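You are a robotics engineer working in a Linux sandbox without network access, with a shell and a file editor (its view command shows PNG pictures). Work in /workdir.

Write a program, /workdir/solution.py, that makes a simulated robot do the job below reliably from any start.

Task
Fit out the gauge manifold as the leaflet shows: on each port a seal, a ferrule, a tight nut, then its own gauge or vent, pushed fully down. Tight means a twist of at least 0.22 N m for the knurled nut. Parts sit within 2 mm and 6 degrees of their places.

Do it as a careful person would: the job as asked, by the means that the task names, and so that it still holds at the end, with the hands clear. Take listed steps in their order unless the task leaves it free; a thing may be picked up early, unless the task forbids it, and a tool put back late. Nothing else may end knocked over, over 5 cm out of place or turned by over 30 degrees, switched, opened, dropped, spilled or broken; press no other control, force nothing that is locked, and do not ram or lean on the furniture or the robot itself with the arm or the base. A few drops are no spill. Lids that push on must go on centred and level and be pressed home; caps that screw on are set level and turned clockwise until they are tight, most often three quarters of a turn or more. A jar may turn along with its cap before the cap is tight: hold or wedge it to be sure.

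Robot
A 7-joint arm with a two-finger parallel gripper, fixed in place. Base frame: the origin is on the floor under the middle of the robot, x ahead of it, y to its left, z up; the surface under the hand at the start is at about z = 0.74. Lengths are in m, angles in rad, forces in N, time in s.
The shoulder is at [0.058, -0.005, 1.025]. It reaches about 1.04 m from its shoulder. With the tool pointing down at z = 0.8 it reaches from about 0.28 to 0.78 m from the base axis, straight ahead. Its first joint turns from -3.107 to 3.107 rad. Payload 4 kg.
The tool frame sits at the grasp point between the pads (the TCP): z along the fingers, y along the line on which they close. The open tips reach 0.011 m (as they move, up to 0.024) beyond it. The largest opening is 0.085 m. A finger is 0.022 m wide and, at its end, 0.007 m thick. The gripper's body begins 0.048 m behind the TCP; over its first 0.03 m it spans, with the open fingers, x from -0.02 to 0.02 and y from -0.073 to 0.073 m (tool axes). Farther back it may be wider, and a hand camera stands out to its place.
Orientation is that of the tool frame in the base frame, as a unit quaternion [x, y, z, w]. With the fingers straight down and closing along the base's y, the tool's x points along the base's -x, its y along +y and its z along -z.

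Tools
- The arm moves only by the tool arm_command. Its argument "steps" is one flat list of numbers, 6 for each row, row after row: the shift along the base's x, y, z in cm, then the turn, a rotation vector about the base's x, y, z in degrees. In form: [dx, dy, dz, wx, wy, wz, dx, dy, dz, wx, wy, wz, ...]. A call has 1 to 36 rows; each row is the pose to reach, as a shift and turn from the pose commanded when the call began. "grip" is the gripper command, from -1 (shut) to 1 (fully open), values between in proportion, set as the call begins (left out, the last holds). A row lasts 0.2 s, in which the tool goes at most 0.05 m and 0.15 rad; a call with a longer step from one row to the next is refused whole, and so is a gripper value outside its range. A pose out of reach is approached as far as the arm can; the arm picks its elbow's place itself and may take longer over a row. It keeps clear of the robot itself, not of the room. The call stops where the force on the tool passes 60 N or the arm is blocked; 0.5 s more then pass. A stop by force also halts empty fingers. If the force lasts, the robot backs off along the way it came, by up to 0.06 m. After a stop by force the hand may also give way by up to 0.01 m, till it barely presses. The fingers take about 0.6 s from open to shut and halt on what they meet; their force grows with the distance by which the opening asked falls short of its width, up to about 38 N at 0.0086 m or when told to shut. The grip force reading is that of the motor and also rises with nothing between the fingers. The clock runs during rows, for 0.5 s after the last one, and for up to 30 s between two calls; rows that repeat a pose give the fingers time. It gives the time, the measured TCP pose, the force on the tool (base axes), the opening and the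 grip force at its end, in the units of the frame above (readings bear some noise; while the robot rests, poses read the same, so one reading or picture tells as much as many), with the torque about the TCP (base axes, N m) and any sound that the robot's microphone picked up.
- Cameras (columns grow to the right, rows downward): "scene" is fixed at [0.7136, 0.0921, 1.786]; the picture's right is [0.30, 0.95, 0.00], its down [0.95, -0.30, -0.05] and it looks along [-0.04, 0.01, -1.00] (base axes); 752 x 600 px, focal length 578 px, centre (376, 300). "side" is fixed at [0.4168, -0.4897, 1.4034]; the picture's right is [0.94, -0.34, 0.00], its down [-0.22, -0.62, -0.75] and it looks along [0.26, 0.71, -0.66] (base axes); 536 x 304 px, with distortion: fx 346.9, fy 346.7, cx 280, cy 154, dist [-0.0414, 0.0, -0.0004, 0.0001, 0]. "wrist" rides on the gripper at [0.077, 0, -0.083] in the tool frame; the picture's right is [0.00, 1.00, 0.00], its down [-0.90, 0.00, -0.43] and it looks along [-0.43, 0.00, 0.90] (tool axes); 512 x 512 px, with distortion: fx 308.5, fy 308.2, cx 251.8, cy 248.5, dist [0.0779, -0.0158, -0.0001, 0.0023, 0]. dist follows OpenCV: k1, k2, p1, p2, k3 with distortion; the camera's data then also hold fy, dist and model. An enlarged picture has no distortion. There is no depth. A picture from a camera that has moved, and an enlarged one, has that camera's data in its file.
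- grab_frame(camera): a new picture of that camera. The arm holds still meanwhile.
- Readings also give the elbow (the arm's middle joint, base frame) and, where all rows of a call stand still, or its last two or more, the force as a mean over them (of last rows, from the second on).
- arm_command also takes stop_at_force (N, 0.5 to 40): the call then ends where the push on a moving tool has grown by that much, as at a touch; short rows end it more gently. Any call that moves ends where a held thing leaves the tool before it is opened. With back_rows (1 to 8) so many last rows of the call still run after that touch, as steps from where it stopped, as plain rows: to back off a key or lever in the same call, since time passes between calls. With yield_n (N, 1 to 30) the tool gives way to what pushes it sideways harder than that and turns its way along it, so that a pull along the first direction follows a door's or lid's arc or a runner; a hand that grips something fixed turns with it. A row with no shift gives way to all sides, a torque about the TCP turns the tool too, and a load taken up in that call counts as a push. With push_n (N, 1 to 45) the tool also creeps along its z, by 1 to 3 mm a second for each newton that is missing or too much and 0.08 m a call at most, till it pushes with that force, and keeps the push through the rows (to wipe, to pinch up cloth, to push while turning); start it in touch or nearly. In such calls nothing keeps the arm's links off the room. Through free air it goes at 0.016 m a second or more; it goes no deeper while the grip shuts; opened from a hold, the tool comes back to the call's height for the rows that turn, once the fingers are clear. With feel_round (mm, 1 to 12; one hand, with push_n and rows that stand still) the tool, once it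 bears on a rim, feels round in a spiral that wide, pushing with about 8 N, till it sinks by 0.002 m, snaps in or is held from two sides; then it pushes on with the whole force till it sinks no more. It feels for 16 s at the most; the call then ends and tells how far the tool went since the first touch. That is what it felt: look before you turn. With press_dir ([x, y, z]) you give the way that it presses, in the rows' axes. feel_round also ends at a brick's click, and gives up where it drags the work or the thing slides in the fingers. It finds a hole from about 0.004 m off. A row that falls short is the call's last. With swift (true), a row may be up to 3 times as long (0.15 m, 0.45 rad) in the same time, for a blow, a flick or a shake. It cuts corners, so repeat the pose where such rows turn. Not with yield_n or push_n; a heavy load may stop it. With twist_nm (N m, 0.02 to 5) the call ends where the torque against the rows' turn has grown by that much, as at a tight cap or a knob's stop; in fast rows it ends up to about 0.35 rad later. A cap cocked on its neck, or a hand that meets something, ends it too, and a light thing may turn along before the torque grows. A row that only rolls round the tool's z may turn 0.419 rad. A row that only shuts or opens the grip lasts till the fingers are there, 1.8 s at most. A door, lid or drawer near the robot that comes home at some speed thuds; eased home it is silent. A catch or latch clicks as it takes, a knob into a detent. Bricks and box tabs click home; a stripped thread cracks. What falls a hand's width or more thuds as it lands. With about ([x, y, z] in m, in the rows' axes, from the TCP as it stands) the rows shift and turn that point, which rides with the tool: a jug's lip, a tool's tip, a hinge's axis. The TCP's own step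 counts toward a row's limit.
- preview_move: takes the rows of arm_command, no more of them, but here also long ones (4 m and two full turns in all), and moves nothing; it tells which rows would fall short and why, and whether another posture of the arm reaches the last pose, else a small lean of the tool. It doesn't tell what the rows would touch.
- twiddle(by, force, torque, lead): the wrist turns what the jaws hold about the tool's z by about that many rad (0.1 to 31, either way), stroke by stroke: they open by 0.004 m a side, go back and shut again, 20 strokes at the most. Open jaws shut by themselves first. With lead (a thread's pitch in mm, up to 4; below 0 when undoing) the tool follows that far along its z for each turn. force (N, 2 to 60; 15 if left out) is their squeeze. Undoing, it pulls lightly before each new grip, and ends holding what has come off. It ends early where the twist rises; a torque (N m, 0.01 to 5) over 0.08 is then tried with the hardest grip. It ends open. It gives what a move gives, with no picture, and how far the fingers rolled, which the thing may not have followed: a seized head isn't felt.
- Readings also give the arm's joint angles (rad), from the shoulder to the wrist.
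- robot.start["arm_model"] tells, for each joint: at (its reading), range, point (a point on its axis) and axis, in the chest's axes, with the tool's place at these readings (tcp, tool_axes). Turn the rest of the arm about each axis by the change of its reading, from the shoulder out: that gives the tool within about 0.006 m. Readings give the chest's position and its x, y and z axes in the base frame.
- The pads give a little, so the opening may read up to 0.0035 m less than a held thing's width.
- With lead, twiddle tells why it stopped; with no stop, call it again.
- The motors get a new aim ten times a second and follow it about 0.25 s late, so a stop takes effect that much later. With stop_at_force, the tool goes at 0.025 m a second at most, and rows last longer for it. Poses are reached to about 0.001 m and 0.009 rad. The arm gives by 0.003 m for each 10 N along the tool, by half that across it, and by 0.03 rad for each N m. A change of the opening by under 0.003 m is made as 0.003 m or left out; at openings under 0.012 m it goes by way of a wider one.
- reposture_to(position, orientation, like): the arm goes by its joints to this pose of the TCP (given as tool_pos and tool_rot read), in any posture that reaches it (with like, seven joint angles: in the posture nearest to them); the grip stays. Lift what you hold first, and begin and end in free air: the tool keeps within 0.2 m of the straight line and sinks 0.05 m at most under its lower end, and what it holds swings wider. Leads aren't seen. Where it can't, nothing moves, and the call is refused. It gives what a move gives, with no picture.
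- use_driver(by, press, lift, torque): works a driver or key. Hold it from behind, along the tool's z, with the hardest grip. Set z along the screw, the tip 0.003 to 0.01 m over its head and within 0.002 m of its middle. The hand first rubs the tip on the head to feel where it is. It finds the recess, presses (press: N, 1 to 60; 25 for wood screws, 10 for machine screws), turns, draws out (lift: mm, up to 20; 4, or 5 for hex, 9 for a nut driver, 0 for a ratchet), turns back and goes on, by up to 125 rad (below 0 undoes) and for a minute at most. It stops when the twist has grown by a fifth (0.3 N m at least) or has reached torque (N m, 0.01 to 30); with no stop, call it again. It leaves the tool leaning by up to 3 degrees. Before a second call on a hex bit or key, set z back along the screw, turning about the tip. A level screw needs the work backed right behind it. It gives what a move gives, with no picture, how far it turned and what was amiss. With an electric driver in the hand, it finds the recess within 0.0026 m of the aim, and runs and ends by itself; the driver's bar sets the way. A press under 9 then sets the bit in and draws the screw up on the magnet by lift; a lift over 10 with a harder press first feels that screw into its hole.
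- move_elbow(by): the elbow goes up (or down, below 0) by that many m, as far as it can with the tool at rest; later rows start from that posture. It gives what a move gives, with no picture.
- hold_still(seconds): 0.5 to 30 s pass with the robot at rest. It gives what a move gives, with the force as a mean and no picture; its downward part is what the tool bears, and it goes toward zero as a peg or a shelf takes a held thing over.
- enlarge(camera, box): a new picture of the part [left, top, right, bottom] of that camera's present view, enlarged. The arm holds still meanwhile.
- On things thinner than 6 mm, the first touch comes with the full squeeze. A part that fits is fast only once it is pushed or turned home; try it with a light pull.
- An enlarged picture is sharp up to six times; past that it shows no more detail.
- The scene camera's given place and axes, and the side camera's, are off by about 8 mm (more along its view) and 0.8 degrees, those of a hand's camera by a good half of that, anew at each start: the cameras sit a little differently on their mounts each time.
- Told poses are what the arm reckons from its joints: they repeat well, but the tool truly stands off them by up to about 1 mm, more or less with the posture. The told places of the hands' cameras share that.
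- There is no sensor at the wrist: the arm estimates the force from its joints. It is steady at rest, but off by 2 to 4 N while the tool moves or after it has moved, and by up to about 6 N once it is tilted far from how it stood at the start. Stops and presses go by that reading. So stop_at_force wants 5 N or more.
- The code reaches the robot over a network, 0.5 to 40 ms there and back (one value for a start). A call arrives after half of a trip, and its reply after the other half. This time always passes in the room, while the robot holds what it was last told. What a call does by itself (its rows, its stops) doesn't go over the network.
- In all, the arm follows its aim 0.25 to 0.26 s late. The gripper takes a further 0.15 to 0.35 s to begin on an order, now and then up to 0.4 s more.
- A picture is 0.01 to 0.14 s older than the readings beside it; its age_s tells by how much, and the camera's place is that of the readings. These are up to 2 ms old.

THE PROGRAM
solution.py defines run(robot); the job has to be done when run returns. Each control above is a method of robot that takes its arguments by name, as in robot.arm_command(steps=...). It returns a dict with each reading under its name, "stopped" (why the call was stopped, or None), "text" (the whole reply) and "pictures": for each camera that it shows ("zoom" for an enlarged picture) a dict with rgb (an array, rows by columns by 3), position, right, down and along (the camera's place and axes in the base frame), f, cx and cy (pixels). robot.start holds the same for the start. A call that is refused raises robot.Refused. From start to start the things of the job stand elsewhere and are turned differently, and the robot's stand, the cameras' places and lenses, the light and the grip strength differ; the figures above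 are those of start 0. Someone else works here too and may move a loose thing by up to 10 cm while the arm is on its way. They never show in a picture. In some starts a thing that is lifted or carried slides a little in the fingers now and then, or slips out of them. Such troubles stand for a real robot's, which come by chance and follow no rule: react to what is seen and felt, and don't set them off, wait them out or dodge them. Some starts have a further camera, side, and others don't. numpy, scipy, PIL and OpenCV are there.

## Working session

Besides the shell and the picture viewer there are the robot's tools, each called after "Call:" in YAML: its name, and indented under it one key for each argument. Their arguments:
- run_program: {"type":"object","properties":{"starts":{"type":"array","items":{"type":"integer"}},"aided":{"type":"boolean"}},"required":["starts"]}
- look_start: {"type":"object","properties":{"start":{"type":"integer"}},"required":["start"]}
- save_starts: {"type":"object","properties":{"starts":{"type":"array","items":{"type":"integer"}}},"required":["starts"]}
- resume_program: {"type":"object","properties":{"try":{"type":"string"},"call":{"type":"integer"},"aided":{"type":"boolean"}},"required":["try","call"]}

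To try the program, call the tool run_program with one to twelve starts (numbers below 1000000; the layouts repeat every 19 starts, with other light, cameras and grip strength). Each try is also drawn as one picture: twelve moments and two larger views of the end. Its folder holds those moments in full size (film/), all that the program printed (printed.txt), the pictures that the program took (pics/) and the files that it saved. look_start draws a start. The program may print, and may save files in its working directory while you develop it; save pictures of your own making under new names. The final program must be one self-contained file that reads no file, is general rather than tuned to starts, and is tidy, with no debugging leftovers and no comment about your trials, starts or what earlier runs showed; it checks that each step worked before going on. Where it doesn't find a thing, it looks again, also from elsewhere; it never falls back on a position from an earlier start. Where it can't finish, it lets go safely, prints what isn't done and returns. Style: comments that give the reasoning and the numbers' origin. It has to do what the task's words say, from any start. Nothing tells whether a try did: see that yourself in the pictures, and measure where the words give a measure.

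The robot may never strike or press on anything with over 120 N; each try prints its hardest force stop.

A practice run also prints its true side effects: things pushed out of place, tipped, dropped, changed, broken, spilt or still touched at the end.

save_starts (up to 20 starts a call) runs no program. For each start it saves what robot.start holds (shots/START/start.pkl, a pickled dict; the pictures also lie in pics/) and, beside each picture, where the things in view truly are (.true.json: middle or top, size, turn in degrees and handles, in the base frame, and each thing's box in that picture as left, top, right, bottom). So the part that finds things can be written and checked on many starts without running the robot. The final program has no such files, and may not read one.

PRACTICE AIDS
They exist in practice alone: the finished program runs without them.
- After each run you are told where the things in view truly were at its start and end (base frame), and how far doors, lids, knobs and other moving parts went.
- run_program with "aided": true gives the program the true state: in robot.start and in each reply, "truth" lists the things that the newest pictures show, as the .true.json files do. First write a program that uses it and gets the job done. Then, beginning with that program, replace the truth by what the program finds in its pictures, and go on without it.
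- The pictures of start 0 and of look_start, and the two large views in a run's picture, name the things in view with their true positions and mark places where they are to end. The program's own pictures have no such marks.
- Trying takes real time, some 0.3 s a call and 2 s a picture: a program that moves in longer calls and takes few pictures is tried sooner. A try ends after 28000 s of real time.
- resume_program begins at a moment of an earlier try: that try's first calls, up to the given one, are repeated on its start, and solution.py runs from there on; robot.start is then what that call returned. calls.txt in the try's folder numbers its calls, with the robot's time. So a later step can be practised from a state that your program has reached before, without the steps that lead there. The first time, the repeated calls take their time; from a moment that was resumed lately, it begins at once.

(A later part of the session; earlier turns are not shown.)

```bash
cd /workdir; cp dev/solution_081.py solution.py; wc -l solution.py; cat dev/src/f_job.py
```

```text
2063 solution.py


# --------------------------------------------------------------------------------------- job

TABLE = 0.74                   # as the task gives it; the calibration refines it
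TOUCH = 7                      # N; the force reading is off by up to 4 N in motion
# The height of each part's foot over its port's foot when it is home; the nut's is before it is turned.
SEAT = {SEAL: 13 * MM, FERRULE: 17 * MM, NUT: 17 * MM, **dict.fromkeys(GAUGES, 0.0)}
SEAL_DROP = 8 * MM             # the seal is let go with the tips just over the rim, and falls in
NUT_HOME = 12 * MM
TIGHTEN = "tightening"
STEPS = [(SEAL, FERRULE, NUT, TIGHTEN, gauge) for gauge in GAUGES]
PITCH = 1.4 * MM
PATIENCE = 7200                # s; no step is begun after that. The job takes a sixth of it.
# Views for the calibration: the first of two ports, distance, yaw and tilt in degrees.
CALIBRATION_VIEWS = ((2, 0.33, 0, 25), (2, 0.2, 0, 25), (2, 0.2, 90, 20), (1, 0.2, -90, 20), (1, 0.21, -30, 0),
                     (0, 0.2, 45, 40))
# Where a search looks, in the manifold's frame, and its yaw in degrees: each bit of mat shows twice.
SEARCH_VIEWS = ((0, -0.06, 0), (-0.25, 0.03, 0), (0.3, 0.03, 0), (0, 0.15, 0), (0.2, 0.28, 0), (-0.2, 0.28, 0),
                (-0.15, -0.1, 60), (0.15, -0.1, -60), (0.42, -0.1, 0), (0.38, 0.25, 0), (0, 0.3, 0),
                (-0.36, 0.2, 0), (-0.38, -0.1, 0))


def name_of(step):
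    return step if step is TIGHTEN else step.name


class Fitter:
    """Does the job, step by step. `held` is the part in the fingers, `hold` the tool's pose in its frame."""

    def __init__(self, robot):
        self.robot = robot
        self.arm = Arm(robot)
        self.bench = None
        self.held = self.hold = None
        self.done = set()     # (step, port), once it is checked
        self.missing = 0      # how many parts the last search left unaccounted for
        self.in_vain = []     # the place of each fallen ring that was not there, or could not be taken
        self.retreat = None   # while the hand is down at something: the two poses that lead back up

    # ---- getting about

    def spheres(self):
        return loaded(self.arm.width, self.held, self.hold)

    def go_home(self, azimuth):
        """Puts the elbow up, over the table's near edge, with the camera looking straight down."""
        place = np.append(SHOULDER[:2] + 0.45 * turn(UP * azimuth)[:2, 0], 1.1)
        self.arm.reposture(Pose(place, attitude(azimuth, 25 * DEG)))

    def unwind(self, joints):
        """Goes home if the arm has wound up one of these joints; the elbow's usual swing is 1.1 rad."""
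        arm = self.arm
        if np.abs(arm.joints - posture(arm.pose))[joints].max() > 1.3:
            log('unwind', arm.joints.round(2), posture(arm.pose).round(2)) #DEV
            arm.move(raised(arm.pose, self.spheres(), self.bench.table + 0.25))
            self.go_home(bearing(self.bench.manifold.p))

    def travel(self, goal, **options):
        """Goes to the goal over the top of everything, as low as leaves 15 mm of room."""
        arm, spheres = self.arm, self.spheres()
        for height in CRUISE + np.array([0, 0.03, 0.06, 0.1, 0.15, 0.2]):
            a, b = (raised(pose, spheres, self.bench.table + height - 2 * MM) for pose in (arm.pose, goal))
            across = [between(a, b, share) for share in np.linspace(0, 1, 30)]
            if (self.bench.clearance(np.array([pose(spheres[0]) for pose in across]), spheres[1]).min() > 15 * MM
                    and min(lowest(pose, spheres) for pose in across) > self.bench.table + CRUISE - 8 * MM):
                break
        else:
            raise Trouble("no free way")
        rows = rows_between(a, b, between)
        if np.linalg.norm(a.p - arm.pose.p) > MM:
            rows = rows_between(arm.pose, a, straight) + rows
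        if np.linalg.norm(b.p - goal.p) > MM:
            rows += rows_between(b, goal, straight)
        self.expect_free(arm.follow(rows, **options))
        log('travel', height, 'err', (arm.pose.p - goal.p) * 1000, 'q', arm.joints.round(2), posture(goal).round(2)) #DEV

    @staticmethod
    def expect_free(stopped):
        if stopped:
            raise Trouble(stopped)

    def descend(self, goal, slow=8 * MM, pace=MM, force=TOUCH):
        """Goes straight to the goal, the last stretch at `pace` a row; tells whether it touched."""
        arm = self.arm
        length = max(np.linalg.norm(goal.p - arm.pose.p), MM)
        left = np.append(np.arange(length - 3 * MM, slow, -3 * MM), np.arange(min(slow, length - pace), 0, -pace))
        stopped = arm.follow([straight(goal, arm.pose, rest / length) for rest in left] + [goal], stop_at_force=force)
        log('descend', (arm.pose.p - goal.p) * 1000, np.array(arm.reply['ft_force']), stopped or '') #DEV
        return stopped

    def bear_on(self, top, yaw):
        """Presses with the shut fingers where a top should be; gives how much higher they bear."""
        goal = Pose(top + UP * tip_length(0), attitude(yaw))
        above = goal.shifted(UP * 0.04)
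        self.travel(above, grip=-1)
        self.retreat = [above, raised(above, self.spheres(), self.bench.table + CRUISE)]
        self.descend(goal.shifted(-UP * 6 * MM), slow=0.024, pace=1.5 * MM, force=15)
        return self.arm.pose.p[2] - goal.p[2]

    # ---- finding things

    def view_from(self, target, distance, yaw, tilt):
        """Aims the camera at the target, with less tilt where the wrist would be too straight."""
        self.unwind(joints=[0])   # a view close to the base can swing the first joint half a turn round
        poses = [raised(camera_pose(target, distance, bearing(target) + yaw * DEG, (tilt - less) * DEG),
                        self.spheres(), self.bench.table + CRUISE) for less in range(0, 31, 5)]
        self.travel(next((pose for pose in poses if strain(pose) < 0.7), poses[0]))

    def look_about(self, point):
        """Aims a little short of the point, since the fingers hide the near part of the picture."""
        short = point - 0.04 * unit((point - SHOULDER) * [1, 1, 0])
        self.view_from(np.append(short[:2], self.bench.table), 0.34, 0, 22)
        self.bench.update(self.arm.look())

    def find_bench(self):
        """The scene camera tells where to look first; the hand camera has the last word."""
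        hint = find_manifold(View(self.robot.start["pictures"]["scene"]), TABLE)
        for azimuth in ([bearing(hint.p)] if hint else []) + list(np.array([0, -40, 40, -80, 80, -20, 20]) * DEG):
            self.go_home(azimuth)
            manifold = find_manifold(self.arm.look(), TABLE)
            if manifold:
                self.bench = Bench(manifold)
                return
        raise Trouble("the manifold is not to be seen")

    def calibrate(self):
        """Finds the camera's true place on the hand, and the manifold's, from the ports seen from
        several sides. Only bearings count: a ring's size is a poor measure of its distance."""
        shots = []
        for first, distance, yaw, tilt in CALIBRATION_VIEWS:
            rims = np.array(self.bench.ports) + UP * PORT.height
            self.view_from(rims[first:first + 2].mean(0), distance, yaw, tilt)
            shots += [(port, self.arm.look(rims[port], 0.034)) for port in (first, first + 1)]

        def sighting(port, view, x, step, count, depths):
            view.camera = view.told * Pose(x[:3], turn(x[3:6]))
            foot = Pose.level(x[6:9], x[9])(PORT_FEET[port])
            u, v, ray = sight_lines(view, foot + UP * PORT.height)
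            ways = [slide(u, step, count), slide(v, step, count), slide(ray, 6 * MM, depths)]
            pose, _ = fit_shape(view, PORT, Pose.level(foot), ways if depths else ways[:2])
            return port, view.told, view.camera.local(pose(UP * PORT.height)), np.array([u, v])

        def misses(x, table):   # in units of what is to be expected: 0.2 mm, and the task's 5 mm and 0.5 degrees
            rims = Pose.level(x[6:9], x[9])(PORT_FEET + UP * PORT.height)
            mount = Pose(x[:3], turn(x[3:6]))
            off = [across @ ((told * mount)(seen) - rims[port]) for port, told, seen, across in sightings]
            return np.concatenate([np.ravel(off) / (0.2 * MM), x[:3] / (5 * MM), x[3:6] / 0.008,
                                   [(x[8] - table) / (0.02 * MM)]])

        # The unknowns x are the camera's shift and turn, and the manifold's place and yaw.
        # The camera's height on the hand and the table's height pass for each other. The task gives
        # the latter roughly; a touch then gives it as the arm reckons it, which may be 1 mm off.
        x = np.concatenate([self.arm.mount, self.bench.manifold.p, [self.bench.manifold.yaw]])
        for rough, search in ((True, (0.6 * MM, 28, 2)), (False, (0.3 * MM, 4, 0))):
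            table = TABLE if rough else self.feel_table(Pose.level(x[6:9], x[9]))
            sightings = [sighting(port, view, x, *search) for port, view in shots]
            x = least_squares(misses, x, x_scale=MM, loss="soft_l1", args=[table]).x
        log('cal', (x * 1000).round(2), 'miss', (misses(x, table)[:-7] * 0.2).round(1)) #DEV
        self.arm.mount, self.bench = x[:6], Bench(Pose.level(x[6:9], x[9]))
        return np.median(np.abs(misses(x, table)[:-7])) < 2

    def feel_table(self, manifold):
        """The table's height, by a touch on the bar between the middle ports, closing along it."""
        top = manifold(UP * BAR_TOP)
        height = self.bear_on(top, bearing(top) + wrap(2 * (manifold.yaw + np.pi / 2 - bearing(top))) / 2)
        self.withdraw()
        self.arm.grip(FULL_OPENING)   # shut fingers hide the middle of the picture
        log('touch', height * 1000) #DEV
        return manifold.p[2] + height if abs(height) < 3 * MM else TABLE

    def survey(self):
        """Looks over the whole mat, for the furniture and the loose parts."""
        bench, views = self.bench, []
        for y in (0, 0.1, -0.1):   # much is white and square, but only the seals' board has ridges
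            self.view_from(bench.manifold([-0.25, y, 0]), 0.46, 0, 36)
            views.append(self.arm.look())
            board, _ = find_square(views[-1:], BOARD_LOOK, bench.manifold * Pose.level([-0.28, 0, 0]))
            board, score = fit_ridges(self.arm.look(board.p, 0.08), board)
            if score > CLEAR:
                bench.board = board
                break
        for x, distance, tilt in ((0, 0.5, 32), (0.3, 0.46, 36)):
            self.view_from(bench.manifold([x, 0, 0]), distance, 0, tilt)
            views.append(self.arm.look())
        rack, score = find_square(views[-2:], RACK_LOOK, bench.manifold * Pose.level([0.3, 0, 0]))
        bench.rack = rack if score > 0.4 else None
        log('rack', score, rack.p) #DEV
        leaflet, score = find_leaflet(views, bench.manifold * Pose.level([0, -0.22, 0], np.pi))
        bench.leaflet = leaflet if score > 0.4 else None
        log('leaflet', score, leaflet.p, leaflet.yaw / DEG) #DEV
        for view in views:
            bench.update(view)
        spots = bench.manifold(lattice(np.arange(-0.3, 0.4, 0.02), np.arange(0.08, 0.25, 0.02), [0]))
        bench.spots = np.array([spot for spot in spots if 0.42 < gap(spot, SHOULDER) < 0.68
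                                and any(view.share(MAT, spot + circle(0.06)).mean() > 0.8 for view in views)])

    def search(self):
        """Looks from one side after another till all parts are accounted for: one that is not seen
        is also an obstacle that is not seen."""
        bench = self.bench
        for x, y, yaw in SEARCH_VIEWS:
            if bench.missing():
                self.view_from(bench.manifold([x, y, 0]), 0.36, yaw, 22)
                view = self.arm.look()
                bench.update(view)
                for guess in bench.glimpses(view)[:2]:
                    if not bench.loose(guess.shape):
                        log('glimpse', guess.shape.name, guess.middle) #DEV
                        self.confirm(guess)
            for thing in (thing for shape in GAUGES for thing in bench.loose(shape) if thing.score < SURE):
                self.confirm(thing)
        for shape in RINGS:
            if shape in bench.missing():
                bench.things += self.find_stray(shape)
        self.missing = len(bench.missing())
        log('search', [s.name for s in bench.missing()], [(t.shape.name, t.middle) for t in bench.things if t.askew]) #DEV

    def confirm(self, thing):
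        """Finds a gauge anew from straight above: at a slant, a standing one can pass for one that
        lies with its stem in the same place. Where its colours don't stand out, its edges decide."""
        shape, bench = thing.shape, self.bench
        bench.things = [other for other in bench.things if other is not thing]
        self.look_about(thing.middle)
        if not bench.loose(shape):
            view = self.arm.look(thing.middle, 0.1)
            feet = [thing.pose.p] if thing.upright else [thing.pose.p, thing.middle]
            fits = [fit_shape(view, shape, resting(shape, foot, bench.table), sideways(MM, 30)) for foot in feet]
            if not thing.upright:
                fits.append(fit_shape(view, shape, thing.pose, on_table(MM, 6, 2 * DEG, 4)))
            pose, score = max(fits, key=lambda fit: fit[1])
            log('confirm', shape.name, thing.middle, thing.upright, [(p.p, round(float(s), 2)) for p, s in fits]) #DEV
            dbg(view, shape, pose, 1.0, thing.pose) #DEV
            if score > CLEAR and bench.clearance(part_corners(shape, pose)) > -8 * MM:   # a nut is round too
                bench.things.append(Thing(shape, pose))
        for found in bench.loose(shape):
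            found.score = max(found.score, SURE)

    def find_stray(self, shape):
        """A ring that lies askew is known only by its colour and size. Gives the first such patch
        that shows from two sides, or else any, in a list."""
        bench, earlier = self.bench, []
        for x, y, yaw in SEARCH_VIEWS:
            self.view_from(bench.manifold([x, y, 0]), 0.36, yaw, 22)
            strays = [stray for tile in self.arm.tiles() for stray in bench.strays(tile, shape)
                      if self.tries_at(stray.middle) < 2]
            for stray in strays:
                if any(gap(stray.middle, other.middle) < 0.015 for other in earlier):
                    return [stray]
            earlier += strays
        return earlier[:1]

    # ---- taking a part

    def seat(self, shape, port):
        return Pose.level(self.bench.ports[port] + UP * (SEAT[shape] + SEAL_DROP * (shape is SEAL)))

    def hover_over(self, shape, seat, ignore, near):
        """Goes over the part that is best taken (or the one `near` a point), and looks whether
        all is still as it was. Gives the plan for it."""
        arm, bench = self.arm, self.bench
        for looks in range(6):
            things = [thing for thing in bench.loose(shape) if not thing.askew]
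            if not things:
< truncated lines 266-549 >
...lan.pick)
        # The tips feel for what it lies on; but open, they would pass a port's rim and shut on the port.
        on_port = gap(thing.middle, np.array(self.bench.ports)).min() < PORT.radius
        self.descend(plan.pick.goal.shifted(-UP * (0 if on_port else 3.5 * MM)), slow=8 * MM)
        if MM < arm.grip(0) < shape.height + 2 * MM or -1.7 * MM < arm.width - shut_width(shape) < 5 * MM:
            self.held, self.hold = shape, plan.thing.pose.inverse() * plan.pick.goal
        else:
            log('pinch FAILED', arm.width) #DEV
            arm.grip(open_width(shape))
        log('pinch', arm.width, arm.reply['gripper_force'], np.array(arm.reply['ft_force'])) #DEV
        self.withdraw()
        return self.held is not None

    def lay_flat(self, seat, flip):
        """Sets the pinched ring on free mat. One that is held by its faces then stands on its side,
        and is pushed over; an upended nut is stood on its side for that."""
        arm, shape = self.arm, self.held
        by_faces = arm.width < shape.height + 2 * MM
        approach = self.approach(seat, [])
        self.travel(approach.hover)
        self.come_down(approach)
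        self.descend(approach.goal, slow=0.02)
        arm.move(arm.pose.shifted(UP * MM))   # pressed on the table, a ring on its side shoots off when let go
        middle, faces = seat(UP * shape.height / 2), arm.pose.R[:, 1]
        self.let_go()
        if flip or by_faces:
            self.topple(shape, middle, faces if by_faces else seat.axis)
        self.find_again(shape, middle)

    def drag(self, approach, shift):
        """Lowers the hooked tips till they bear, and draws them along; eased off, or a seal would shoot out."""
        log('drag', approach.goal.p, shift, approach.cost, approach.room) #DEV
        self.travel(approach.hover, grip=-1)
        self.come_down(approach)
        self.descend(approach.goal.shifted(-UP * 2 * MM), slow=0.012)
        above = approach.above.shifted(shift)
        self.retreat = [above, raised(above, self.spheres(), self.bench.table + CRUISE)]
        start = self.arm.pose.shifted(UP * 0.5 * MM)
        self.arm.follow([start, *rows_between(start, start.shifted(shift), straight, 5 * MM)], stop_at_force=20)
        log('dragged', (self.arm.pose.p - approach.goal.p - shift) * 1000, self.arm.reply['ft_force'], self.arm.reply['stopped']) #DEV
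        self.withdraw()

    def find_again(self, shape, point):
        """Looks where a ring has just been left; if it does not show there lying flat, it is still askew."""
        self.look_about(point)
        if all(gap(other.middle, point) > 0.06 for other in self.bench.loose(shape)):
            self.bench.things.append(Thing(shape, Pose.level([*point[:2], self.bench.table]), askew=True))

    def topple(self, shape, middle, way):
        """Pushes a ring that stands on its side over that way, at three quarters of its height."""
        behind = np.append(middle[:2] - 0.03 * way[:2], self.bench.table + 1.5 * shape.radius + tip_length(0))
        start = Pose(behind, attitude(bearing(middle)))
        self.travel(start.shifted(UP * 0.03), grip=-1)
        if not self.descend(start):
            self.arm.move(start.shifted(way * 0.04), 0.006)

    # ---- checking a port

    def inspect(self, shape, port):
        """Looks down on the port; tells whether the part is home there. A ring that lies askew
        counts as loose again."""
        bench = self.bench
        home = Pose.level(bench.ports[port] + UP * SEAT[shape])
        self.view_from(home(UP * shape.height), 0.19, 0, 20)
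        view = self.arm.look(home(UP * shape.height), 0.04)
        pose = find_on_port(view, shape, home)
        dbg(view, shape, pose or home, 1.0, home) #DEV
        log('inspect', shape.name, pose and (pose.p - home.p) * 1000) #DEV
        if pose and shape in GAUGES:
            return self.push_down(np.append(pose.p[:2], home.p[2] + shape.height))
        wrong_way_up = pose and shape is NUT and upended(view, pose)
        if pose and np.linalg.norm(pose.p - home.p) < 1.5 * MM and not wrong_way_up:
            return True
        print(f"Port {port + 1}, {shape.name}: not in its place")
        bench.fitted[port].remove(shape)
        if pose:
            on_rim = Pose.level(np.append(pose.p[:2], bench.ports[port][2] + PORT.height + MM))
            bench.things.append(Thing(shape, on_rim, askew=shape is SEAL or wrong_way_up))
        return False

    def push_down(self, top):
        """Pushes on a gauge; tells whether the fingers bear where its top should be."""
        height = self.bear_on(top, bearing(top))
        log('push', height * 1000) #DEV
        if height > 2 * MM:
            self.arm.feel_round(2 * MM, 30)
            height = self.arm.pose.p[2] - tip_length(0) - top[2]
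            log('push felt', height * 1000, self.arm.reply['stopped']) #DEV
        self.withdraw()
        return abs(height) < 2 * MM

    # ---- the nuts

    def screw(self, stroke, angle):
        """Rolls the fingers round the nut by at least so many degrees, stroke by stroke."""
        arm = self.arm
        every = 4 if stroke[0].axis[2] < -0.999 else 1   # a row that only rolls may turn 24 degrees
        forth = [pose.shifted(-UP * PITCH * i * STROKE_STEP / 360) for i, pose in enumerate(stroke)]
        for _ in range(0, angle, (len(stroke) - 1) * STROKE_STEP):
            arm.grip(0)
            self.expect_free(arm.follow(forth[::every] + forth[-1:]))
            log('stroke', (len(stroke) - 1) * STROKE_STEP, 'M', arm.reply["moment"][2], 'w', arm.width, arm.reply['gripper_force'], np.array(arm.reply['ft_force'])) #DEV
            arm.grip(open_width(NUT))
            self.expect_free(arm.follow(stroke[::-every] + stroke[:1]))

    def nut_height(self, home):
        """How far the nut stands over its place; the camera sees it at a slant between the fingers."""
        view = self.arm.look(home(UP * NUT.height), 0.034)
        pose, score = fit_shape(view, NUT, home, [slide(UP, 0.5 * MM, 16), slide(self.arm.pose.R[:, 1], 0.4 * MM, 3)])
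        log('nut height', (pose.p - home.p) * 1000, score, [(t['centre'][2], t['yaw']) for t in REC.last.get('truth') or [] if 'nut' in t['name'] and gap(np.array(t['centre']), home.p) < 0.01]) #DEV
        dbg(view, NUT, pose, 1.0, home) #DEV
        if score < CLEAR:
            raise Trouble("the nut is not on its port")
        return pose.p[2] - home.p[2]

    def tighten(self, port):
        """The nut runs down by 4.5 mm in four turns. The twist that the arm reads is too noisy to
        stop by, but under the hardest grip the pads slip only at 0.3 to 0.6 N m. So the nut is
        tight when it is down and 400 degrees more, worth 1.5 mm, have hardly sunk it."""
        arm, bench = self.arm, self.bench
        home = Pose.level(bench.ports[port] + UP * NUT_HOME)
        stroke = nut_stroke(bench, home.p, [port])
        if stroke is None:
            self.make_room(lambda ignore: nut_stroke(bench, home.p, [port, *ignore]), [home.p])
            return False
        above = stroke[0].shifted(UP * straight_rise(NUT))
        hover = raised(above, self.spheres(), bench.table + CRUISE + 0.01)
        self.travel(hover, grip=arm.grip_value(open_width(NUT)))
        self.come_down(Approach(0, hover, above, stroke[0]))
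        self.expect_free(self.descend(stroke[0], slow=0, force=12))
        heights = [self.nut_height(home)]
        for angle in (1600, 400, 400, 400, 400):
            self.screw(stroke, angle)
            heights.append(self.nut_height(home))
            stalled = heights[-2] - heights[-1] < 0.6 * MM
            if stalled:
                break
        self.withdraw()
        log('tight', stalled and (heights[-1] < 3 * MM or heights[0] - heights[-1] > 3 * MM)) #DEV
        # The arm's own error can put all heights out by 2 mm.
        return stalled and (heights[-1] < 3 * MM or heights[0] - heights[-1] > 3 * MM)

    # ---- the whole

    def recover(self, set_down):
        """After trouble: gets clear, and looks what has become of things round about."""
        arm = self.arm
        if self.held and not self.holding():
            arm.grip(max(arm.width + 6 * MM, open_width(self.held)))
            self.held = None
        if self.retreat:
            with suppress(Trouble):
                self.withdraw()
        self.unwind(joints=range(7))
        if self.held and set_down:
            self.free_hand()
        if not self.held:
            self.look_about(arm.pose.p)

    def fetch(self, shape, port):
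        """Takes the part for a port, or else does one thing that leads up to that."""
        bench, seat = self.bench, self.seat(shape, port)
        if len(bench.missing()) > self.missing or not bench.loose(shape):
            self.search()
        for thing in bench.things:
            if thing.askew:
                return self.right(thing)
        if not bench.loose(shape):
            raise Lost(f"no loose {shape.name} is to be seen")
        things = bench.loose(shape)
        on_rim = any(gap(thing.middle, seat.p) < 0.02 for thing in things)   # then it has to be that one
        with suppress(NoRoom):
            return self.take(shape, seat, [port], near=seat.p if on_rim else None)
        for thing in things:   # it, or what seems to be in its way, may have been misjudged or moved
            self.look_about(thing.middle)
        things = bench.loose(shape)

        def plan(candidates, ignore):
            return best_plan(bench, candidates, seat, [port, *ignore], self.arm.pose)

        if (not things or plan(things, [])
                or self.make_room(lambda ignore: plan(things, ignore), [seat.p, *(thing.middle for thing in things)])
                or any(self.move_aside(thing, lambda moved: plan([moved], [thing])) for thing in things)):
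            return
        if shape in RINGS:
            return self.doubt(things[0])
        if things[0].upright or not self.move_aside(things[0]):
            self.doubt(things[0])
            raise NoRoom(f"there is no room to take the {shape.name}")

    def fit_part(self, shape, port):
        """One try at fitting a part; tells whether it is home."""
        bench = self.bench
        if self.held and (self.held is not shape or shape in bench.fitted[port]):
            self.free_hand()
        if self.held is None:
            # A part that has slipped out and is nowhere to be seen may have fallen onto the port.
            if shape not in bench.fitted[port] and shape in bench.missing():
                bench.fitted[port].append(shape)
            if shape in bench.fitted[port] and self.inspect(shape, port):
                return True
            if shape not in bench.fitted[port]:
                self.fetch(shape, port)
        if self.held:
            self.put(port)
            return self.inspect(shape, port)

    def do(self, step, port):
        """Tries a step till it has worked, if those before it on this port have."""
        earlier = STEPS[port][:STEPS[port].index(step)]
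        due = (step, port) not in self.done and all((other, port) in self.done for other in earlier)
        if not due or self.arm.time > PATIENCE:
            return
        log('=====', getattr(step, 'name', step), port); checkpoint(self) #DEV
        dead_ends = 0
        for tries in range(4 if step is TIGHTEN else 12):
            try:
                if self.tighten(port) if step is TIGHTEN else self.fit_part(step, port):
                    return self.done.add((step, port))
            except (Trouble, self.robot.Refused) as trouble:
                log('TROUBLE', trouble) #DEV
                print(f"Port {port + 1}, {name_of(step)}: {trouble}")
                # A part that twice fails to go in is set down, to be taken afresh.
                with suppress(Trouble, self.robot.Refused):
                    self.recover(set_down=tries % 2 or isinstance(trouble, NoRoom))
                dead_ends += isinstance(trouble, (Lost, NoRoom))
                if dead_ends == 3:
                    return

    def clear_ports(self):
        """A gauge that stands hard by a port would hinder the nut, and be boxed in by the other gauges."""
        for thing in [thing for shape in GAUGES for thing in self.bench.loose(shape) if thing.upright]:
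            if gap(thing.middle, np.array(self.bench.ports)).min() < thing.shape.radius + 35 * MM:
                try:
                    self.move_aside(thing)
                except (Trouble, self.robot.Refused) as trouble:
                    print(f"Setting the {thing.shape.name} aside: {trouble}")
                    self.recover(set_down=True)

    def next_gauge(self, ports):
        """First goes a gauge that the others would box in once they are fitted. Else the easiest
        does, which clears the way for the others."""
        def cost(bench, port):
            things = bench.loose(GAUGES[port])
            plan = things and best_plan(bench, things, self.seat(GAUGES[port], port), [port], self.arm.pose)
            return plan.cost if plan else np.inf

        def boxed_in(port):
            full = copy(self.bench)
            full.fitted, full.things = [[NUT, gauge] for gauge in GAUGES], full.loose(GAUGES[port])
            return cost(full, port) == np.inf

        return min(ports, key=lambda port: cost(self.bench, port) - 100 * boxed_in(port))

    def fit_out(self):
        ports = list(range(len(GAUGES)))
        for shape, port in itertools.product((SEAL, FERRULE), ports):
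            self.do(shape, port)
        self.clear_ports()
        for port, step in itertools.product(ports, (NUT, TIGHTEN)):
            self.do(step, port)
        while ports:
            port = self.next_gauge(ports)
            ports.remove(port)
            self.do(GAUGES[port], port)

    def work(self):
        if self.bench is None: #DEV1
            self.find_bench()
            if not any(self.calibrate() for _ in range(3)):
                raise Trouble("the ports are not seen clearly")
            self.survey()
            self.search()
        for _ in range(2):   # a step that has failed may work once others have cleared the way
            self.fit_out()

    def leave(self):
        """Empties the hand and takes it well clear."""
        if self.held:
            self.recover(set_down=True)
        if self.bench:
            self.travel(raised(self.arm.pose, self.spheres(), self.bench.table + 0.25))


def run(robot):
    fitter = Fitter(robot)
    if 'STATE' in globals(): restore(fitter) #DEV
    for stage in (fitter.work, fitter.leave):
        try:
            stage()
        except Exception as trouble:   # whatever it is, the hand still has to let go
            print("Stopped:", repr(trouble))
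            _tb.print_exc() #DEV
    for port, steps in enumerate(STEPS):
        left = [name_of(step) for step in steps if (step, port) not in fitter.done]
        if left:
            print(f"Not done on port {port + 1} from the end cap:", ", ".join(left))
```

```bash
cd /workdir; cat dev/src/a_head.py; cat dev/src/d_arm.py
```

```text
"""Fits out the gauge manifold: a seal, a ferrule, a tight nut and a gauge on each of four ports.

The steps follow the leaflet: all seals, all ferrules, all nuts, then the gauges. The hand camera
is first calibrated on the ports, which are bolted down. From then on each wide picture updates a
list of the loose things, and each grasp is chosen against that list for reach and clearance. A
part is measured on the table, again in the fingers, and last in its place.

Lengths are in m and angles in rad; the tables of shapes are in mm.
"""
import itertools
from contextlib import suppress
from copy import copy
from dataclasses import dataclass, replace
from functools import cached_property

import cv2
import numpy as np
from scipy.optimize import least_squares
from scipy.spatial.transform import Rotation

MM = 0.001
DEG = np.pi / 180
EAST, NORTH, UP = np.eye(3)


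class Trouble(Exception):
    """A step did not work; the caller looks again and tries anew."""


class NoRoom(Trouble):
    """No grasp fits; something has to be set aside first."""


class Lost(Trouble):
    """A part is nowhere to be seen."""


# ---------------------------------------------------------------------------------- geometry

def unit(v):
    return v / np.linalg.norm(v, axis=-1, keepdims=True)


def wrap(angle):
    return (angle + np.pi) % (2 * np.pi) - np.pi


def heading(v):
    return np.arctan2(v[..., 1], v[..., 0])


def gap(a, b):
    """Distance as seen from above."""
    return np.linalg.norm((a - b)[..., :2], axis=-1)


def turn(rotvec):
    return Rotation.from_rotvec(rotvec).as_matrix()


def lattice(*axes):
    """All combinations of the given values, one to a row."""
    return np.stack(np.meshgrid(*axes, indexing="ij"), -1).reshape(-1, len(axes)).astype(float)


def circle(radius, z=0.0, n=48):
    a = np.arange(n) * 2 * np.pi / n
    return np.stack([radius * np.cos(a), radius * np.sin(a), np.full(n, z)], 1)


@dataclass(eq=False)
class Pose:
    """A frame: its origin, and its axes as the columns of R."""
    p: np.ndarray
    R: np.ndarray

    @staticmethod
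    def level(p, yaw=0.0):
        return Pose(np.array(p, float), turn(UP * yaw))

    @property
    def axis(self):
        return self.R[:, 2]

    @property
    def yaw(self):
        return heading(self.R[:, 0])

    def __call__(self, local):
        return np.asarray(local) @ self.R.T + self.p

    def __mul__(self, inner):
        return Pose(self(inner.p), self.R @ inner.R)

    def local(self, points):
        return (np.asarray(points) - self.p) @ self.R

    def inverse(self):
        return Pose(self.local(np.zeros(3)), self.R.T)

    def shifted(self, by):
        return Pose(self.p + by, self.R)

    def turned(self, rotvec, pivot):
        R = turn(rotvec)
        return Pose(R @ (self.p - pivot) + pivot, R @ self.R)


# ------------------------------------------------------------------------------------ shapes
# All sizes were measured in enlarged pictures of the calibrated hand camera.

MAT, WHITE, DARK, YELLOW, RED, BLUE, GREEN, OTHER, STEEL, BRASS = range(10)
SHINE = {STEEL: WHITE, BRASS: YELLOW}   # bare metal has a colour only where it mirrors the ceiling


class Shape:
    """A turned part. Its outline runs up the outside and, for a ring, down the inside, as
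    (radius, height over the foot) and, for a gauge, the finish of the stretch that follows."""

    def __init__(self, name, outline, creases, grip_at=0.0):
        self.name = name
        self.outline = np.array([row[:2] for row in outline]) * MM
        self.finishes = [row[-1] for row in outline]
        self.creases = np.array(creases) * MM   # the circles that show as edges
        self.radius, self.height = self.outline.max(0)
        self.grip_at = grip_at * MM             # the height at which the pads bear
        # The section on a 0.25 mm raster, shrunk so that no surface hides itself.
        section = np.zeros((480, 128), np.uint8)
        cv2.fillPoly(section, [np.round(self.outline / (0.25 * MM) + [0, 8]).astype(np.int32)], 1)
        self.section = cv2.erode(section, np.ones((3, 3), np.uint8))

    def hides(self, points, eye):
        """Which points, given in the part's frame, it hides from an eye in that frame."""
        walk = points[:, None] + unit(eye - points)[:, None] * np.geomspace(MM, 0.11, 40)[:, None]
        r = np.clip(np.hypot(walk[..., 0], walk[..., 1]) / (0.25 * MM) + 0.5, 0, 127).astype(int)
        z = np.clip(walk[..., 2] / (0.25 * MM) + 8.5, 0, 479).astype(int)
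        return self.section[z, r].any(1)

    def stretches(self):
        return zip(self.outline, self.outline[1:], self.finishes)

    def edges(self, eye):
        """Points on the visible creases and long flanks, and the way the edge runs at each."""
        points = [circle(r, z, 72) for r, z in self.creases]
        ways = [np.cross(UP, ring) for ring in points]
        for (r0, z0), (r1, z1), _ in self.stretches():
            if r0 == r1 and z1 - z0 > 10 * MM and np.hypot(*eye[:2]) > 1.3 * r0:
                spread = np.arccos(r0 / np.hypot(*eye[:2]))
                for a in heading(eye) + np.array([-spread, spread]):
                    points.append(lattice([r0 * np.cos(a)], [r0 * np.sin(a)], np.arange(z0, z1, MM)))
                    ways.append(np.tile(UP, (len(points[-1]), 1)))
        points, ways = np.vstack(points), unit(np.vstack(ways))
        seen = ~self.hides(points, eye)
        return points[seen], ways[seen]


class Torus(Shape):
    """A ring of round cord: its edges are its outline, which depends on the eye."""

    def edges(self, eye):
        cord = self.height / 2
        core = circle(self.radius - cord, cord, 72)
        ways = unit(np.cross(UP, core))
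        out = cord * unit(np.cross(ways, eye - core))
        return np.vstack([core + out, core - out]), np.vstack([ways, ways])


SEAL = Torus("seal", [(10, 2), (10.6, 0), (13.4, 0), (14, 2), (13.4, 4), (10.6, 4)], creases=[], grip_at=2)
FERRULE = Shape("ferrule", [(14, 0), (14, 9), (13, 10), (10.7, 10), (9.8, 9), (9.8, 0)],
                creases=[(14, 9), (13, 10), (10.7, 10), (9.8, 9)], grip_at=7)
NUT = Shape("nut", [(20.5, 0), (20.5, 17), (19.7, 18), (11.3, 18), (10, 17), (10, 14), (17, 14), (17, 0)],
            creases=[(20.5, 17), (19.7, 18), (11.3, 18), (10, 17)], grip_at=9)
UPENDED_NUT = Shape("upended nut", [(20.5, 0), (20.5, 17), (19.7, 18), (18, 18), (17, 17), (17, 4), (10, 4), (10, 0)],
                    creases=[(20.5, 17), (19.7, 18), (18, 18), (17, 17), (10, 4)])
PORT = Shape("port", [(15, 0), (15, 9), (16.8, 11), (16.8, 19.3), (16.2, 20), (15, 20), (14.2, 19.3),
                      (14.2, 12.8), (10.6, 12.8), (9.9, 12), (9.9, 0)],
             creases=[(16.8, 19.3), (16.2, 20), (15, 20), (14.2, 19.3), (10.6, 12.8)])

STEM = [(0, 0, OTHER), (9.5, 0, STEEL), (9.5, 42, OTHER)]
VENT = Shape("vent fitting",
             STEM + [(13, 42, BRASS), (13, 70, BRASS), (4.5, 70, OTHER), (4.5, 76, YELLOW),
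                     (17.2, 76, YELLOW), (17.2, 90, YELLOW), (15, 92, YELLOW), (0, 92, YELLOW)],
             creases=[(9.5, 0), (13, 42), (13, 70), (17.2, 76), (17, 90), (15, 92)], grip_at=83)
COLD_CATHODE = Shape("cold cathode gauge",
                     STEM + [(17, 42, STEEL), (17, 50, BLUE), (25, 50, BLUE), (25, 94, BLUE),
                             (23, 96, BLUE), (7, 96, STEEL), (7, 110, STEEL), (0, 110, STEEL)],
                     creases=[(9.5, 0), (25, 50), (25, 94), (23, 96), (7, 110)], grip_at=78)
THERMOCOUPLE = Shape("thermocouple gauge",
                     STEM + [(15.8, 42, GREEN), (15.8, 84, GREEN), (14.8, 84, DARK), (14.8, 93, DARK),
                             (14, 94, DARK), (3.8, 94, DARK), (3.8, 105, DARK), (0, 105, DARK)],
                     creases=[(9.5, 0), (15.8, 42), (15.8, 84), (14.8, 93), (14, 94), (3.8, 105)], grip_at=70)
THERMAL = Shape("thermal gauge",
                STEM + [(13, 42, STEEL), (13, 50, RED), (20, 50, RED), (20, 97, RED), (17, 100, RED),
                        (6, 100, DARK), (6, 108, DARK), (0, 108, DARK)],
                creases=[(9.5, 0), (20, 50), (20, 97), (17, 100), (6, 108)], grip_at=80)

RINGS = (SEAL, FERRULE, NUT)
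# In the leaflet's order from the yellow end cap: VENT, HIGH VAC, FORELINE, ROUGH.
GAUGES = (VENT, COLD_CATHODE, THERMOCOUPLE, THERMAL)
PAINT = {VENT: YELLOW, COLD_CATHODE: BLUE, THERMOCOUPLE: GREEN, THERMAL: RED}

# The manifold's frame lies on the table under the middle of its bar, x away from the end cap.
PORT_FEET = np.array([[x, 0, 56] for x in (-120, -40, 40, 120)]) * MM
BAR_TOP = 52 * MM
MAT_END, MAT_FRONT = 0.44, 0.26   # the mat, which lies under it, reaches this far along x and y
END_CAP = np.array([-176, 0, 50]) * MM
RIDGE_Y, RIDGE_TOP = 30 * MM, 15 * MM   # the seals lie on two ridges that run along their board's x
LEAFLET_SLOPE = np.array([0, np.sin(30 * DEG), np.cos(30 * DEG)])   # from its lower edge, x, up


@dataclass(eq=False)
class Thing:
    """A loose part; the origin of its pose is the middle of its foot."""
    shape: Shape
    pose: Pose
    score: float = 0.0    # the best that it has matched in this place
    askew: bool = False   # a ring that may not lie flat, or the right way up, as its pose says
    steep: bool = False   # such a ring on its side; then its faces look along the y of its pose

    @property
    def middle(self):
        return self.pose(UP * self.shape.height / 2)

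    @property
    def upright(self):
        return self.pose.axis[2] > 0.7


# --------------------------------------------------------------------------------------- arm

# From the arm's model: the shoulder on the first joint's axis, the two links, and the hand.
SHOULDER = np.array([0.06, 0.0, 1.025])
UPPER_ARM, FOREARM, HAND = 0.421, 0.314, 0.31
STRETCH = 0.722                # shoulder to wrist; 0.735 would be a straight elbow
FULL_OPENING = 0.085
CAMERA = np.array([0.077, 0.0, -0.083])
CAMERA_AXIS = np.array([-0.43, 0.0, 0.903])
FINGERS_DOWN = np.diag([1.0, -1.0, -1.0])


def attitude(yaw, tilt=0.0):
    """Tool axes. `yaw` is the heading of the camera's side, and `tilt` swings the fingers from
    straight down towards that side."""
    return Rotation.from_euler("ZY", [yaw, -tilt]).as_matrix() @ FINGERS_DOWN


def bearing(point):
    return heading(point - SHOULDER)


def wrist_of(pose):
    """The middle of the wrist, from the shoulder."""
    return pose.p - HAND * pose.axis - SHOULDER


def posture(pose):
    """Joint angles with the elbow straight over the line from shoulder to wrist. Rows never flip
    the wrist, so it is always taken as bent the same way."""
    wrist = wrist_of(pose)
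    length = np.clip(np.linalg.norm(wrist), 0.2, STRETCH)
    lift = (np.arctan2(gap(wrist, 0), wrist[2])
            - np.arccos((UPPER_ARM**2 + length**2 - FOREARM**2) / (2 * UPPER_ARM * length)))
    bend = np.arccos((length**2 - UPPER_ARM**2 - FOREARM**2) / (2 * UPPER_ARM * FOREARM))
    M = Rotation.from_euler("ZY", [heading(wrist), lift + bend]).as_matrix().T @ pose.R
    pitch = np.arccos(np.clip(M[2, 2], -1, 1))
    return np.array([heading(wrist), lift, 0, bend, -heading(M[:, 2]), pitch, heading(M[2])])


def strain(pose):
    """A cost for a pose's posture; infinite out of reach, near a joint's stop (3.05 for those that
    roll, 2.04 for the wrist's bend) or near a straight wrist, where the elbow swings about."""
    wrist = wrist_of(pose)
    if not 0.29 < np.linalg.norm(wrist) <= STRETCH or gap(wrist, 0) < 0.2:
        return np.inf
    roll, bend, spin = np.abs(posture(pose)[4:])
    if roll > 2.3 or spin > 2.6 or not 0.3 < bend < 1.9:
        return np.inf
    return 0.04 * roll**2 + 0.07 * spin**2 + 3 * max(0, 0.6 - bend)


def tip_length(width):
    """How far the tips stand beyond the TCP. The fingers swing on 57.5 mm links, and a touch on
    the table at a known opening gave the offset."""
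    return np.sqrt(0.0575**2 - (width / 2 - 0.0055) ** 2) - 0.0337


def finger_points(width, side):
    """A finger's pad and its joints in the tool's frame, as two convex bodies."""
    y, tip = width / 2 / MM, tip_length(width) / MM
    across = np.linspace(-11, 11, 5)
    pad = np.vstack([lattice(across, [y, y + 7], [tip]), lattice(across, [y + 13], tip - np.arange(6, 37, 6)),
                     lattice([-11, 11], [y], tip - np.arange(6, 37, 6))])
    joints = np.vstack([lattice([-14, 0, 14], [y + out], [tip - back])
                        for out, back in ((2, 38), (12, 37), (22, 38), (32, 47), (32, 58), (2, 58))])
    return pad * [1, side, 1] * MM, joints * [1, side, 1] * MM


def link_points(side):
    """The links that carry a finger."""
    return np.vstack([lattice([-20, 20], [side * y], [-z]) for y, z in
                      ((7, 48), (21, 48), (35, 44), (50, 48), (62, 54), (72, 62))]) * MM


def hand_bodies(width):
    """What the hand camera sees of the hand, as convex bodies in the tool's frame."""
    bodies = [lattice([-24, 24], [-50, 50], [-58, -70]) * MM]
    for side in (-1, 1):
        pad, joints = finger_points(width, side)
        bodies += [pad, np.vstack([joints, link_points(side)[4:]])]
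    return bodies


def hand_spheres(width):
    """The whole hand as spheres in the tool's frame, measured in pictures of it and by touch."""
    points = np.vstack([*finger_points(width, 1), *finger_points(width, -1), link_points(1), link_points(-1),
                        lattice([-56, -42], [-17, 0, 17], [-83, -110]) * MM])   # a housing opposite the camera
    bulk = np.array([(0, 0, -z, 39) for z in range(112, 290, 25)]          # body and wrist
                    + [(0, 0, -310, 56), (0, -52, -82, 22), (0, 52, -82, 22)]
                    + [(80, 0, -100, 25), (50, 0, -115, 17), (52, -24, -152, 31), (52, 24, -152, 31)]) * MM  # cameras
    return np.vstack([points, bulk[:, :3]]), np.append(np.zeros(len(points)), bulk[:, 3])


def between(a, b, share):
    """A pose on the way from a to b. The wrist swings round the shoulder, which keeps it within
    reach, and its joints turn evenly, which keeps them off their stops."""
    ends = [np.array([gap(wrist_of(pose), 0), pose.p[2], *posture(pose)]) for pose in (a, b)]
    out, z, swing_angle, lift, _, bend, roll, pitch, spin = (1 - share) * ends[0] + share * ends[1]
    R = (Rotation.from_euler("ZY", [swing_angle, lift + bend])
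         * Rotation.from_euler("ZYZ", [-roll, pitch, np.pi - spin])).as_matrix()
    p = SHOULDER + out * np.array([np.cos(swing_angle), np.sin(swing_angle), 0]) + HAND * R[:, 2]
    return Pose(np.array([p[0], p[1], z]), R)


def straight(a, b, share):
    rotvec = Rotation.from_matrix(b.R @ a.R.T).as_rotvec()
    return Pose(a.p + share * (b.p - a.p), turn(share * rotvec) @ a.R)


def rows_between(a, b, way, step=0.04):
    """Poses from a to b, at most `step` and 0.125 rad apart, with a gentle start and end."""
    shares = np.linspace(0, 1, 25)
    poses = [way(a, b, share) for share in shares]
    rows = np.cumsum([0] + [max(np.linalg.norm(q.p - p.p) / step, 1e-6,
                                Rotation.from_matrix(q.R @ p.R.T).magnitude() / 0.125)
                            for p, q in zip(poses, poses[1:])])
    count = int(np.ceil(rows[-1]))
    paces = np.ones(count) if count < 2 else np.array([0.4, *np.ones(count - 1), 0.6 if count > 2 else 0.7])
    return [way(a, b, share) for share in np.interp(np.cumsum(paces) / paces.sum() * rows[-1], rows, shares)]


class Arm:
    """The robot's calls in terms of poses; keeps the latest readings and the camera's correction."""

    def __init__(self, robot):
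        self.robot = robot
        self.mount = np.zeros(6)
        self.gain = None
        self.note(robot.start)

    def note(self, reply, aim=None, pressing=False):
        """Rows count from the commanded pose. The measured one trails it by up to 1.5 mm for a while,
        and by more in a push; so the aim is kept, and only eased towards the reading, lest an offset persist."""
        self.reply = reply #DEV
        self.pose = Pose(np.array(reply["tool_pos"]), Rotation.from_quat(reply["tool_rot"]).as_matrix())
        self.width, self.time = reply["width"], reply["time_s"]
        self.joints = np.array(reply["joint angles"])
        kept = aim and not reply["stopped"] and np.linalg.norm(aim.p - self.pose.p) < (10 if pressing else 2.5) * MM
        self.aim = straight(aim, self.pose, 0.2) if kept else self.pose
        return reply["stopped"]

    def steps(self, poses):
        return [float(x) for pose in poses for x in
                (*(pose.p - self.aim.p) * 100,
                 *Rotation.from_matrix(pose.R @ self.aim.R.T).as_rotvec(degrees=True))]

    def follow(self, poses, **options):
        """Runs through the poses and rests at the last; gives the reason if it was stopped."""
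        poses = poses + poses[-1:]
        for first in range(0, len(poses), 36):
            rows = poses[first:first + 36]
            reply = self.robot.arm_command(steps=self.steps(rows), **options)
            stopped = self.note(reply, rows[-1], pressing="stop_at_force" in options)
            log('off', (self.pose.p - rows[-1].p) * 1000) if 2.5 * MM < np.linalg.norm(rows[-1].p - self.pose.p) and 'stop_at_force' not in options else 0 #DEV
            if stopped or np.linalg.norm(rows[-1].p - self.pose.p) > 15 * MM:
                log('STOP', (self.pose.p - rows[-1].p) * 1000, len(rows), self.joints.round(2), posture(self.pose).round(2), self.reply['ft_force'], (stopped or self.reply['text'])[:70]) if 'stop_at_force' not in options else 0 #DEV
                return stopped or "the arm fell short"

    def feel_round(self, reach, force):
        """Feels in a spiral for the hole under the held part, and pushes it in."""
        self.note(self.robot.arm_command(steps=[0] * 12, feel_round=reach / MM, push_n=force, press_dir=[0, 0, -1]))

    def move(self, goal, step=0.04, **options):
        return self.follow(rows_between(self.pose, goal, straight, step), **options)

    @staticmethod
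    def grip_value(width):
        return float(np.clip(2 * width / FULL_OPENING - 1, -1, 1))

    def grip(self, width):
        """Drives the fingers to this opening; gives the opening that they reach."""
        self.note(self.robot.arm_command(steps=[0] * 6, grip=self.grip_value(width)), self.aim, pressing=True)
        return self.width

    def reposture(self, pose):
        self.note(self.robot.reposture_to(position=pose.p.tolist(), like=posture(pose).tolist(),
                                          orientation=Rotation.from_matrix(pose.R).as_quat().tolist()))

    def picture(self, u, v, size):
        """The square of the hand camera's view that reaches `size` pixels each way from (u, v)."""
        left, top = int(u - size), int(v - size)
        reply = self.robot.enlarge(camera="wrist", box=[left, top, left + int(2 * size), top + int(2 * size)])
        view = View(reply["pictures"]["zoom"], self.mount, self.gain if size < 256 else None)
        self.gain = view.gain
        for body in hand_bodies(self.width + 2 * MM):
            view.cover(self.pose(body))
        return view

    def look(self, at=None, half=None):
        """The whole view, or the square of that half-width about a point."""
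        if at is None:
            return self.picture(256, 256, 256)
        seen = self.pose.local(at) - CAMERA
        depth = max(seen @ CAMERA_AXIS, 0.03)
        size = np.clip(308.5 * half / depth, 43, 255)   # sharp up to six times
        u, v = 308.5 * np.array([seen[1], seen @ np.cross(CAMERA_AXIS, NORTH)]) / depth + (252, 248)
        return self.picture(*np.clip([u, v], size, 512 - size), size)

    def tiles(self):
        """The view ahead of the hand in enlargements, which overlap by more than a ring's width."""
        return [self.picture(u, v, 100) for u, v in lattice([100, 256, 412], [100, 256])]


def camera_pose(target, distance, yaw, tilt):
    """The tool's pose that has `target` in the middle of the hand camera's picture."""
    R = attitude(yaw, tilt)
    return Pose(target - R @ (CAMERA + distance * CAMERA_AXIS), R)
```

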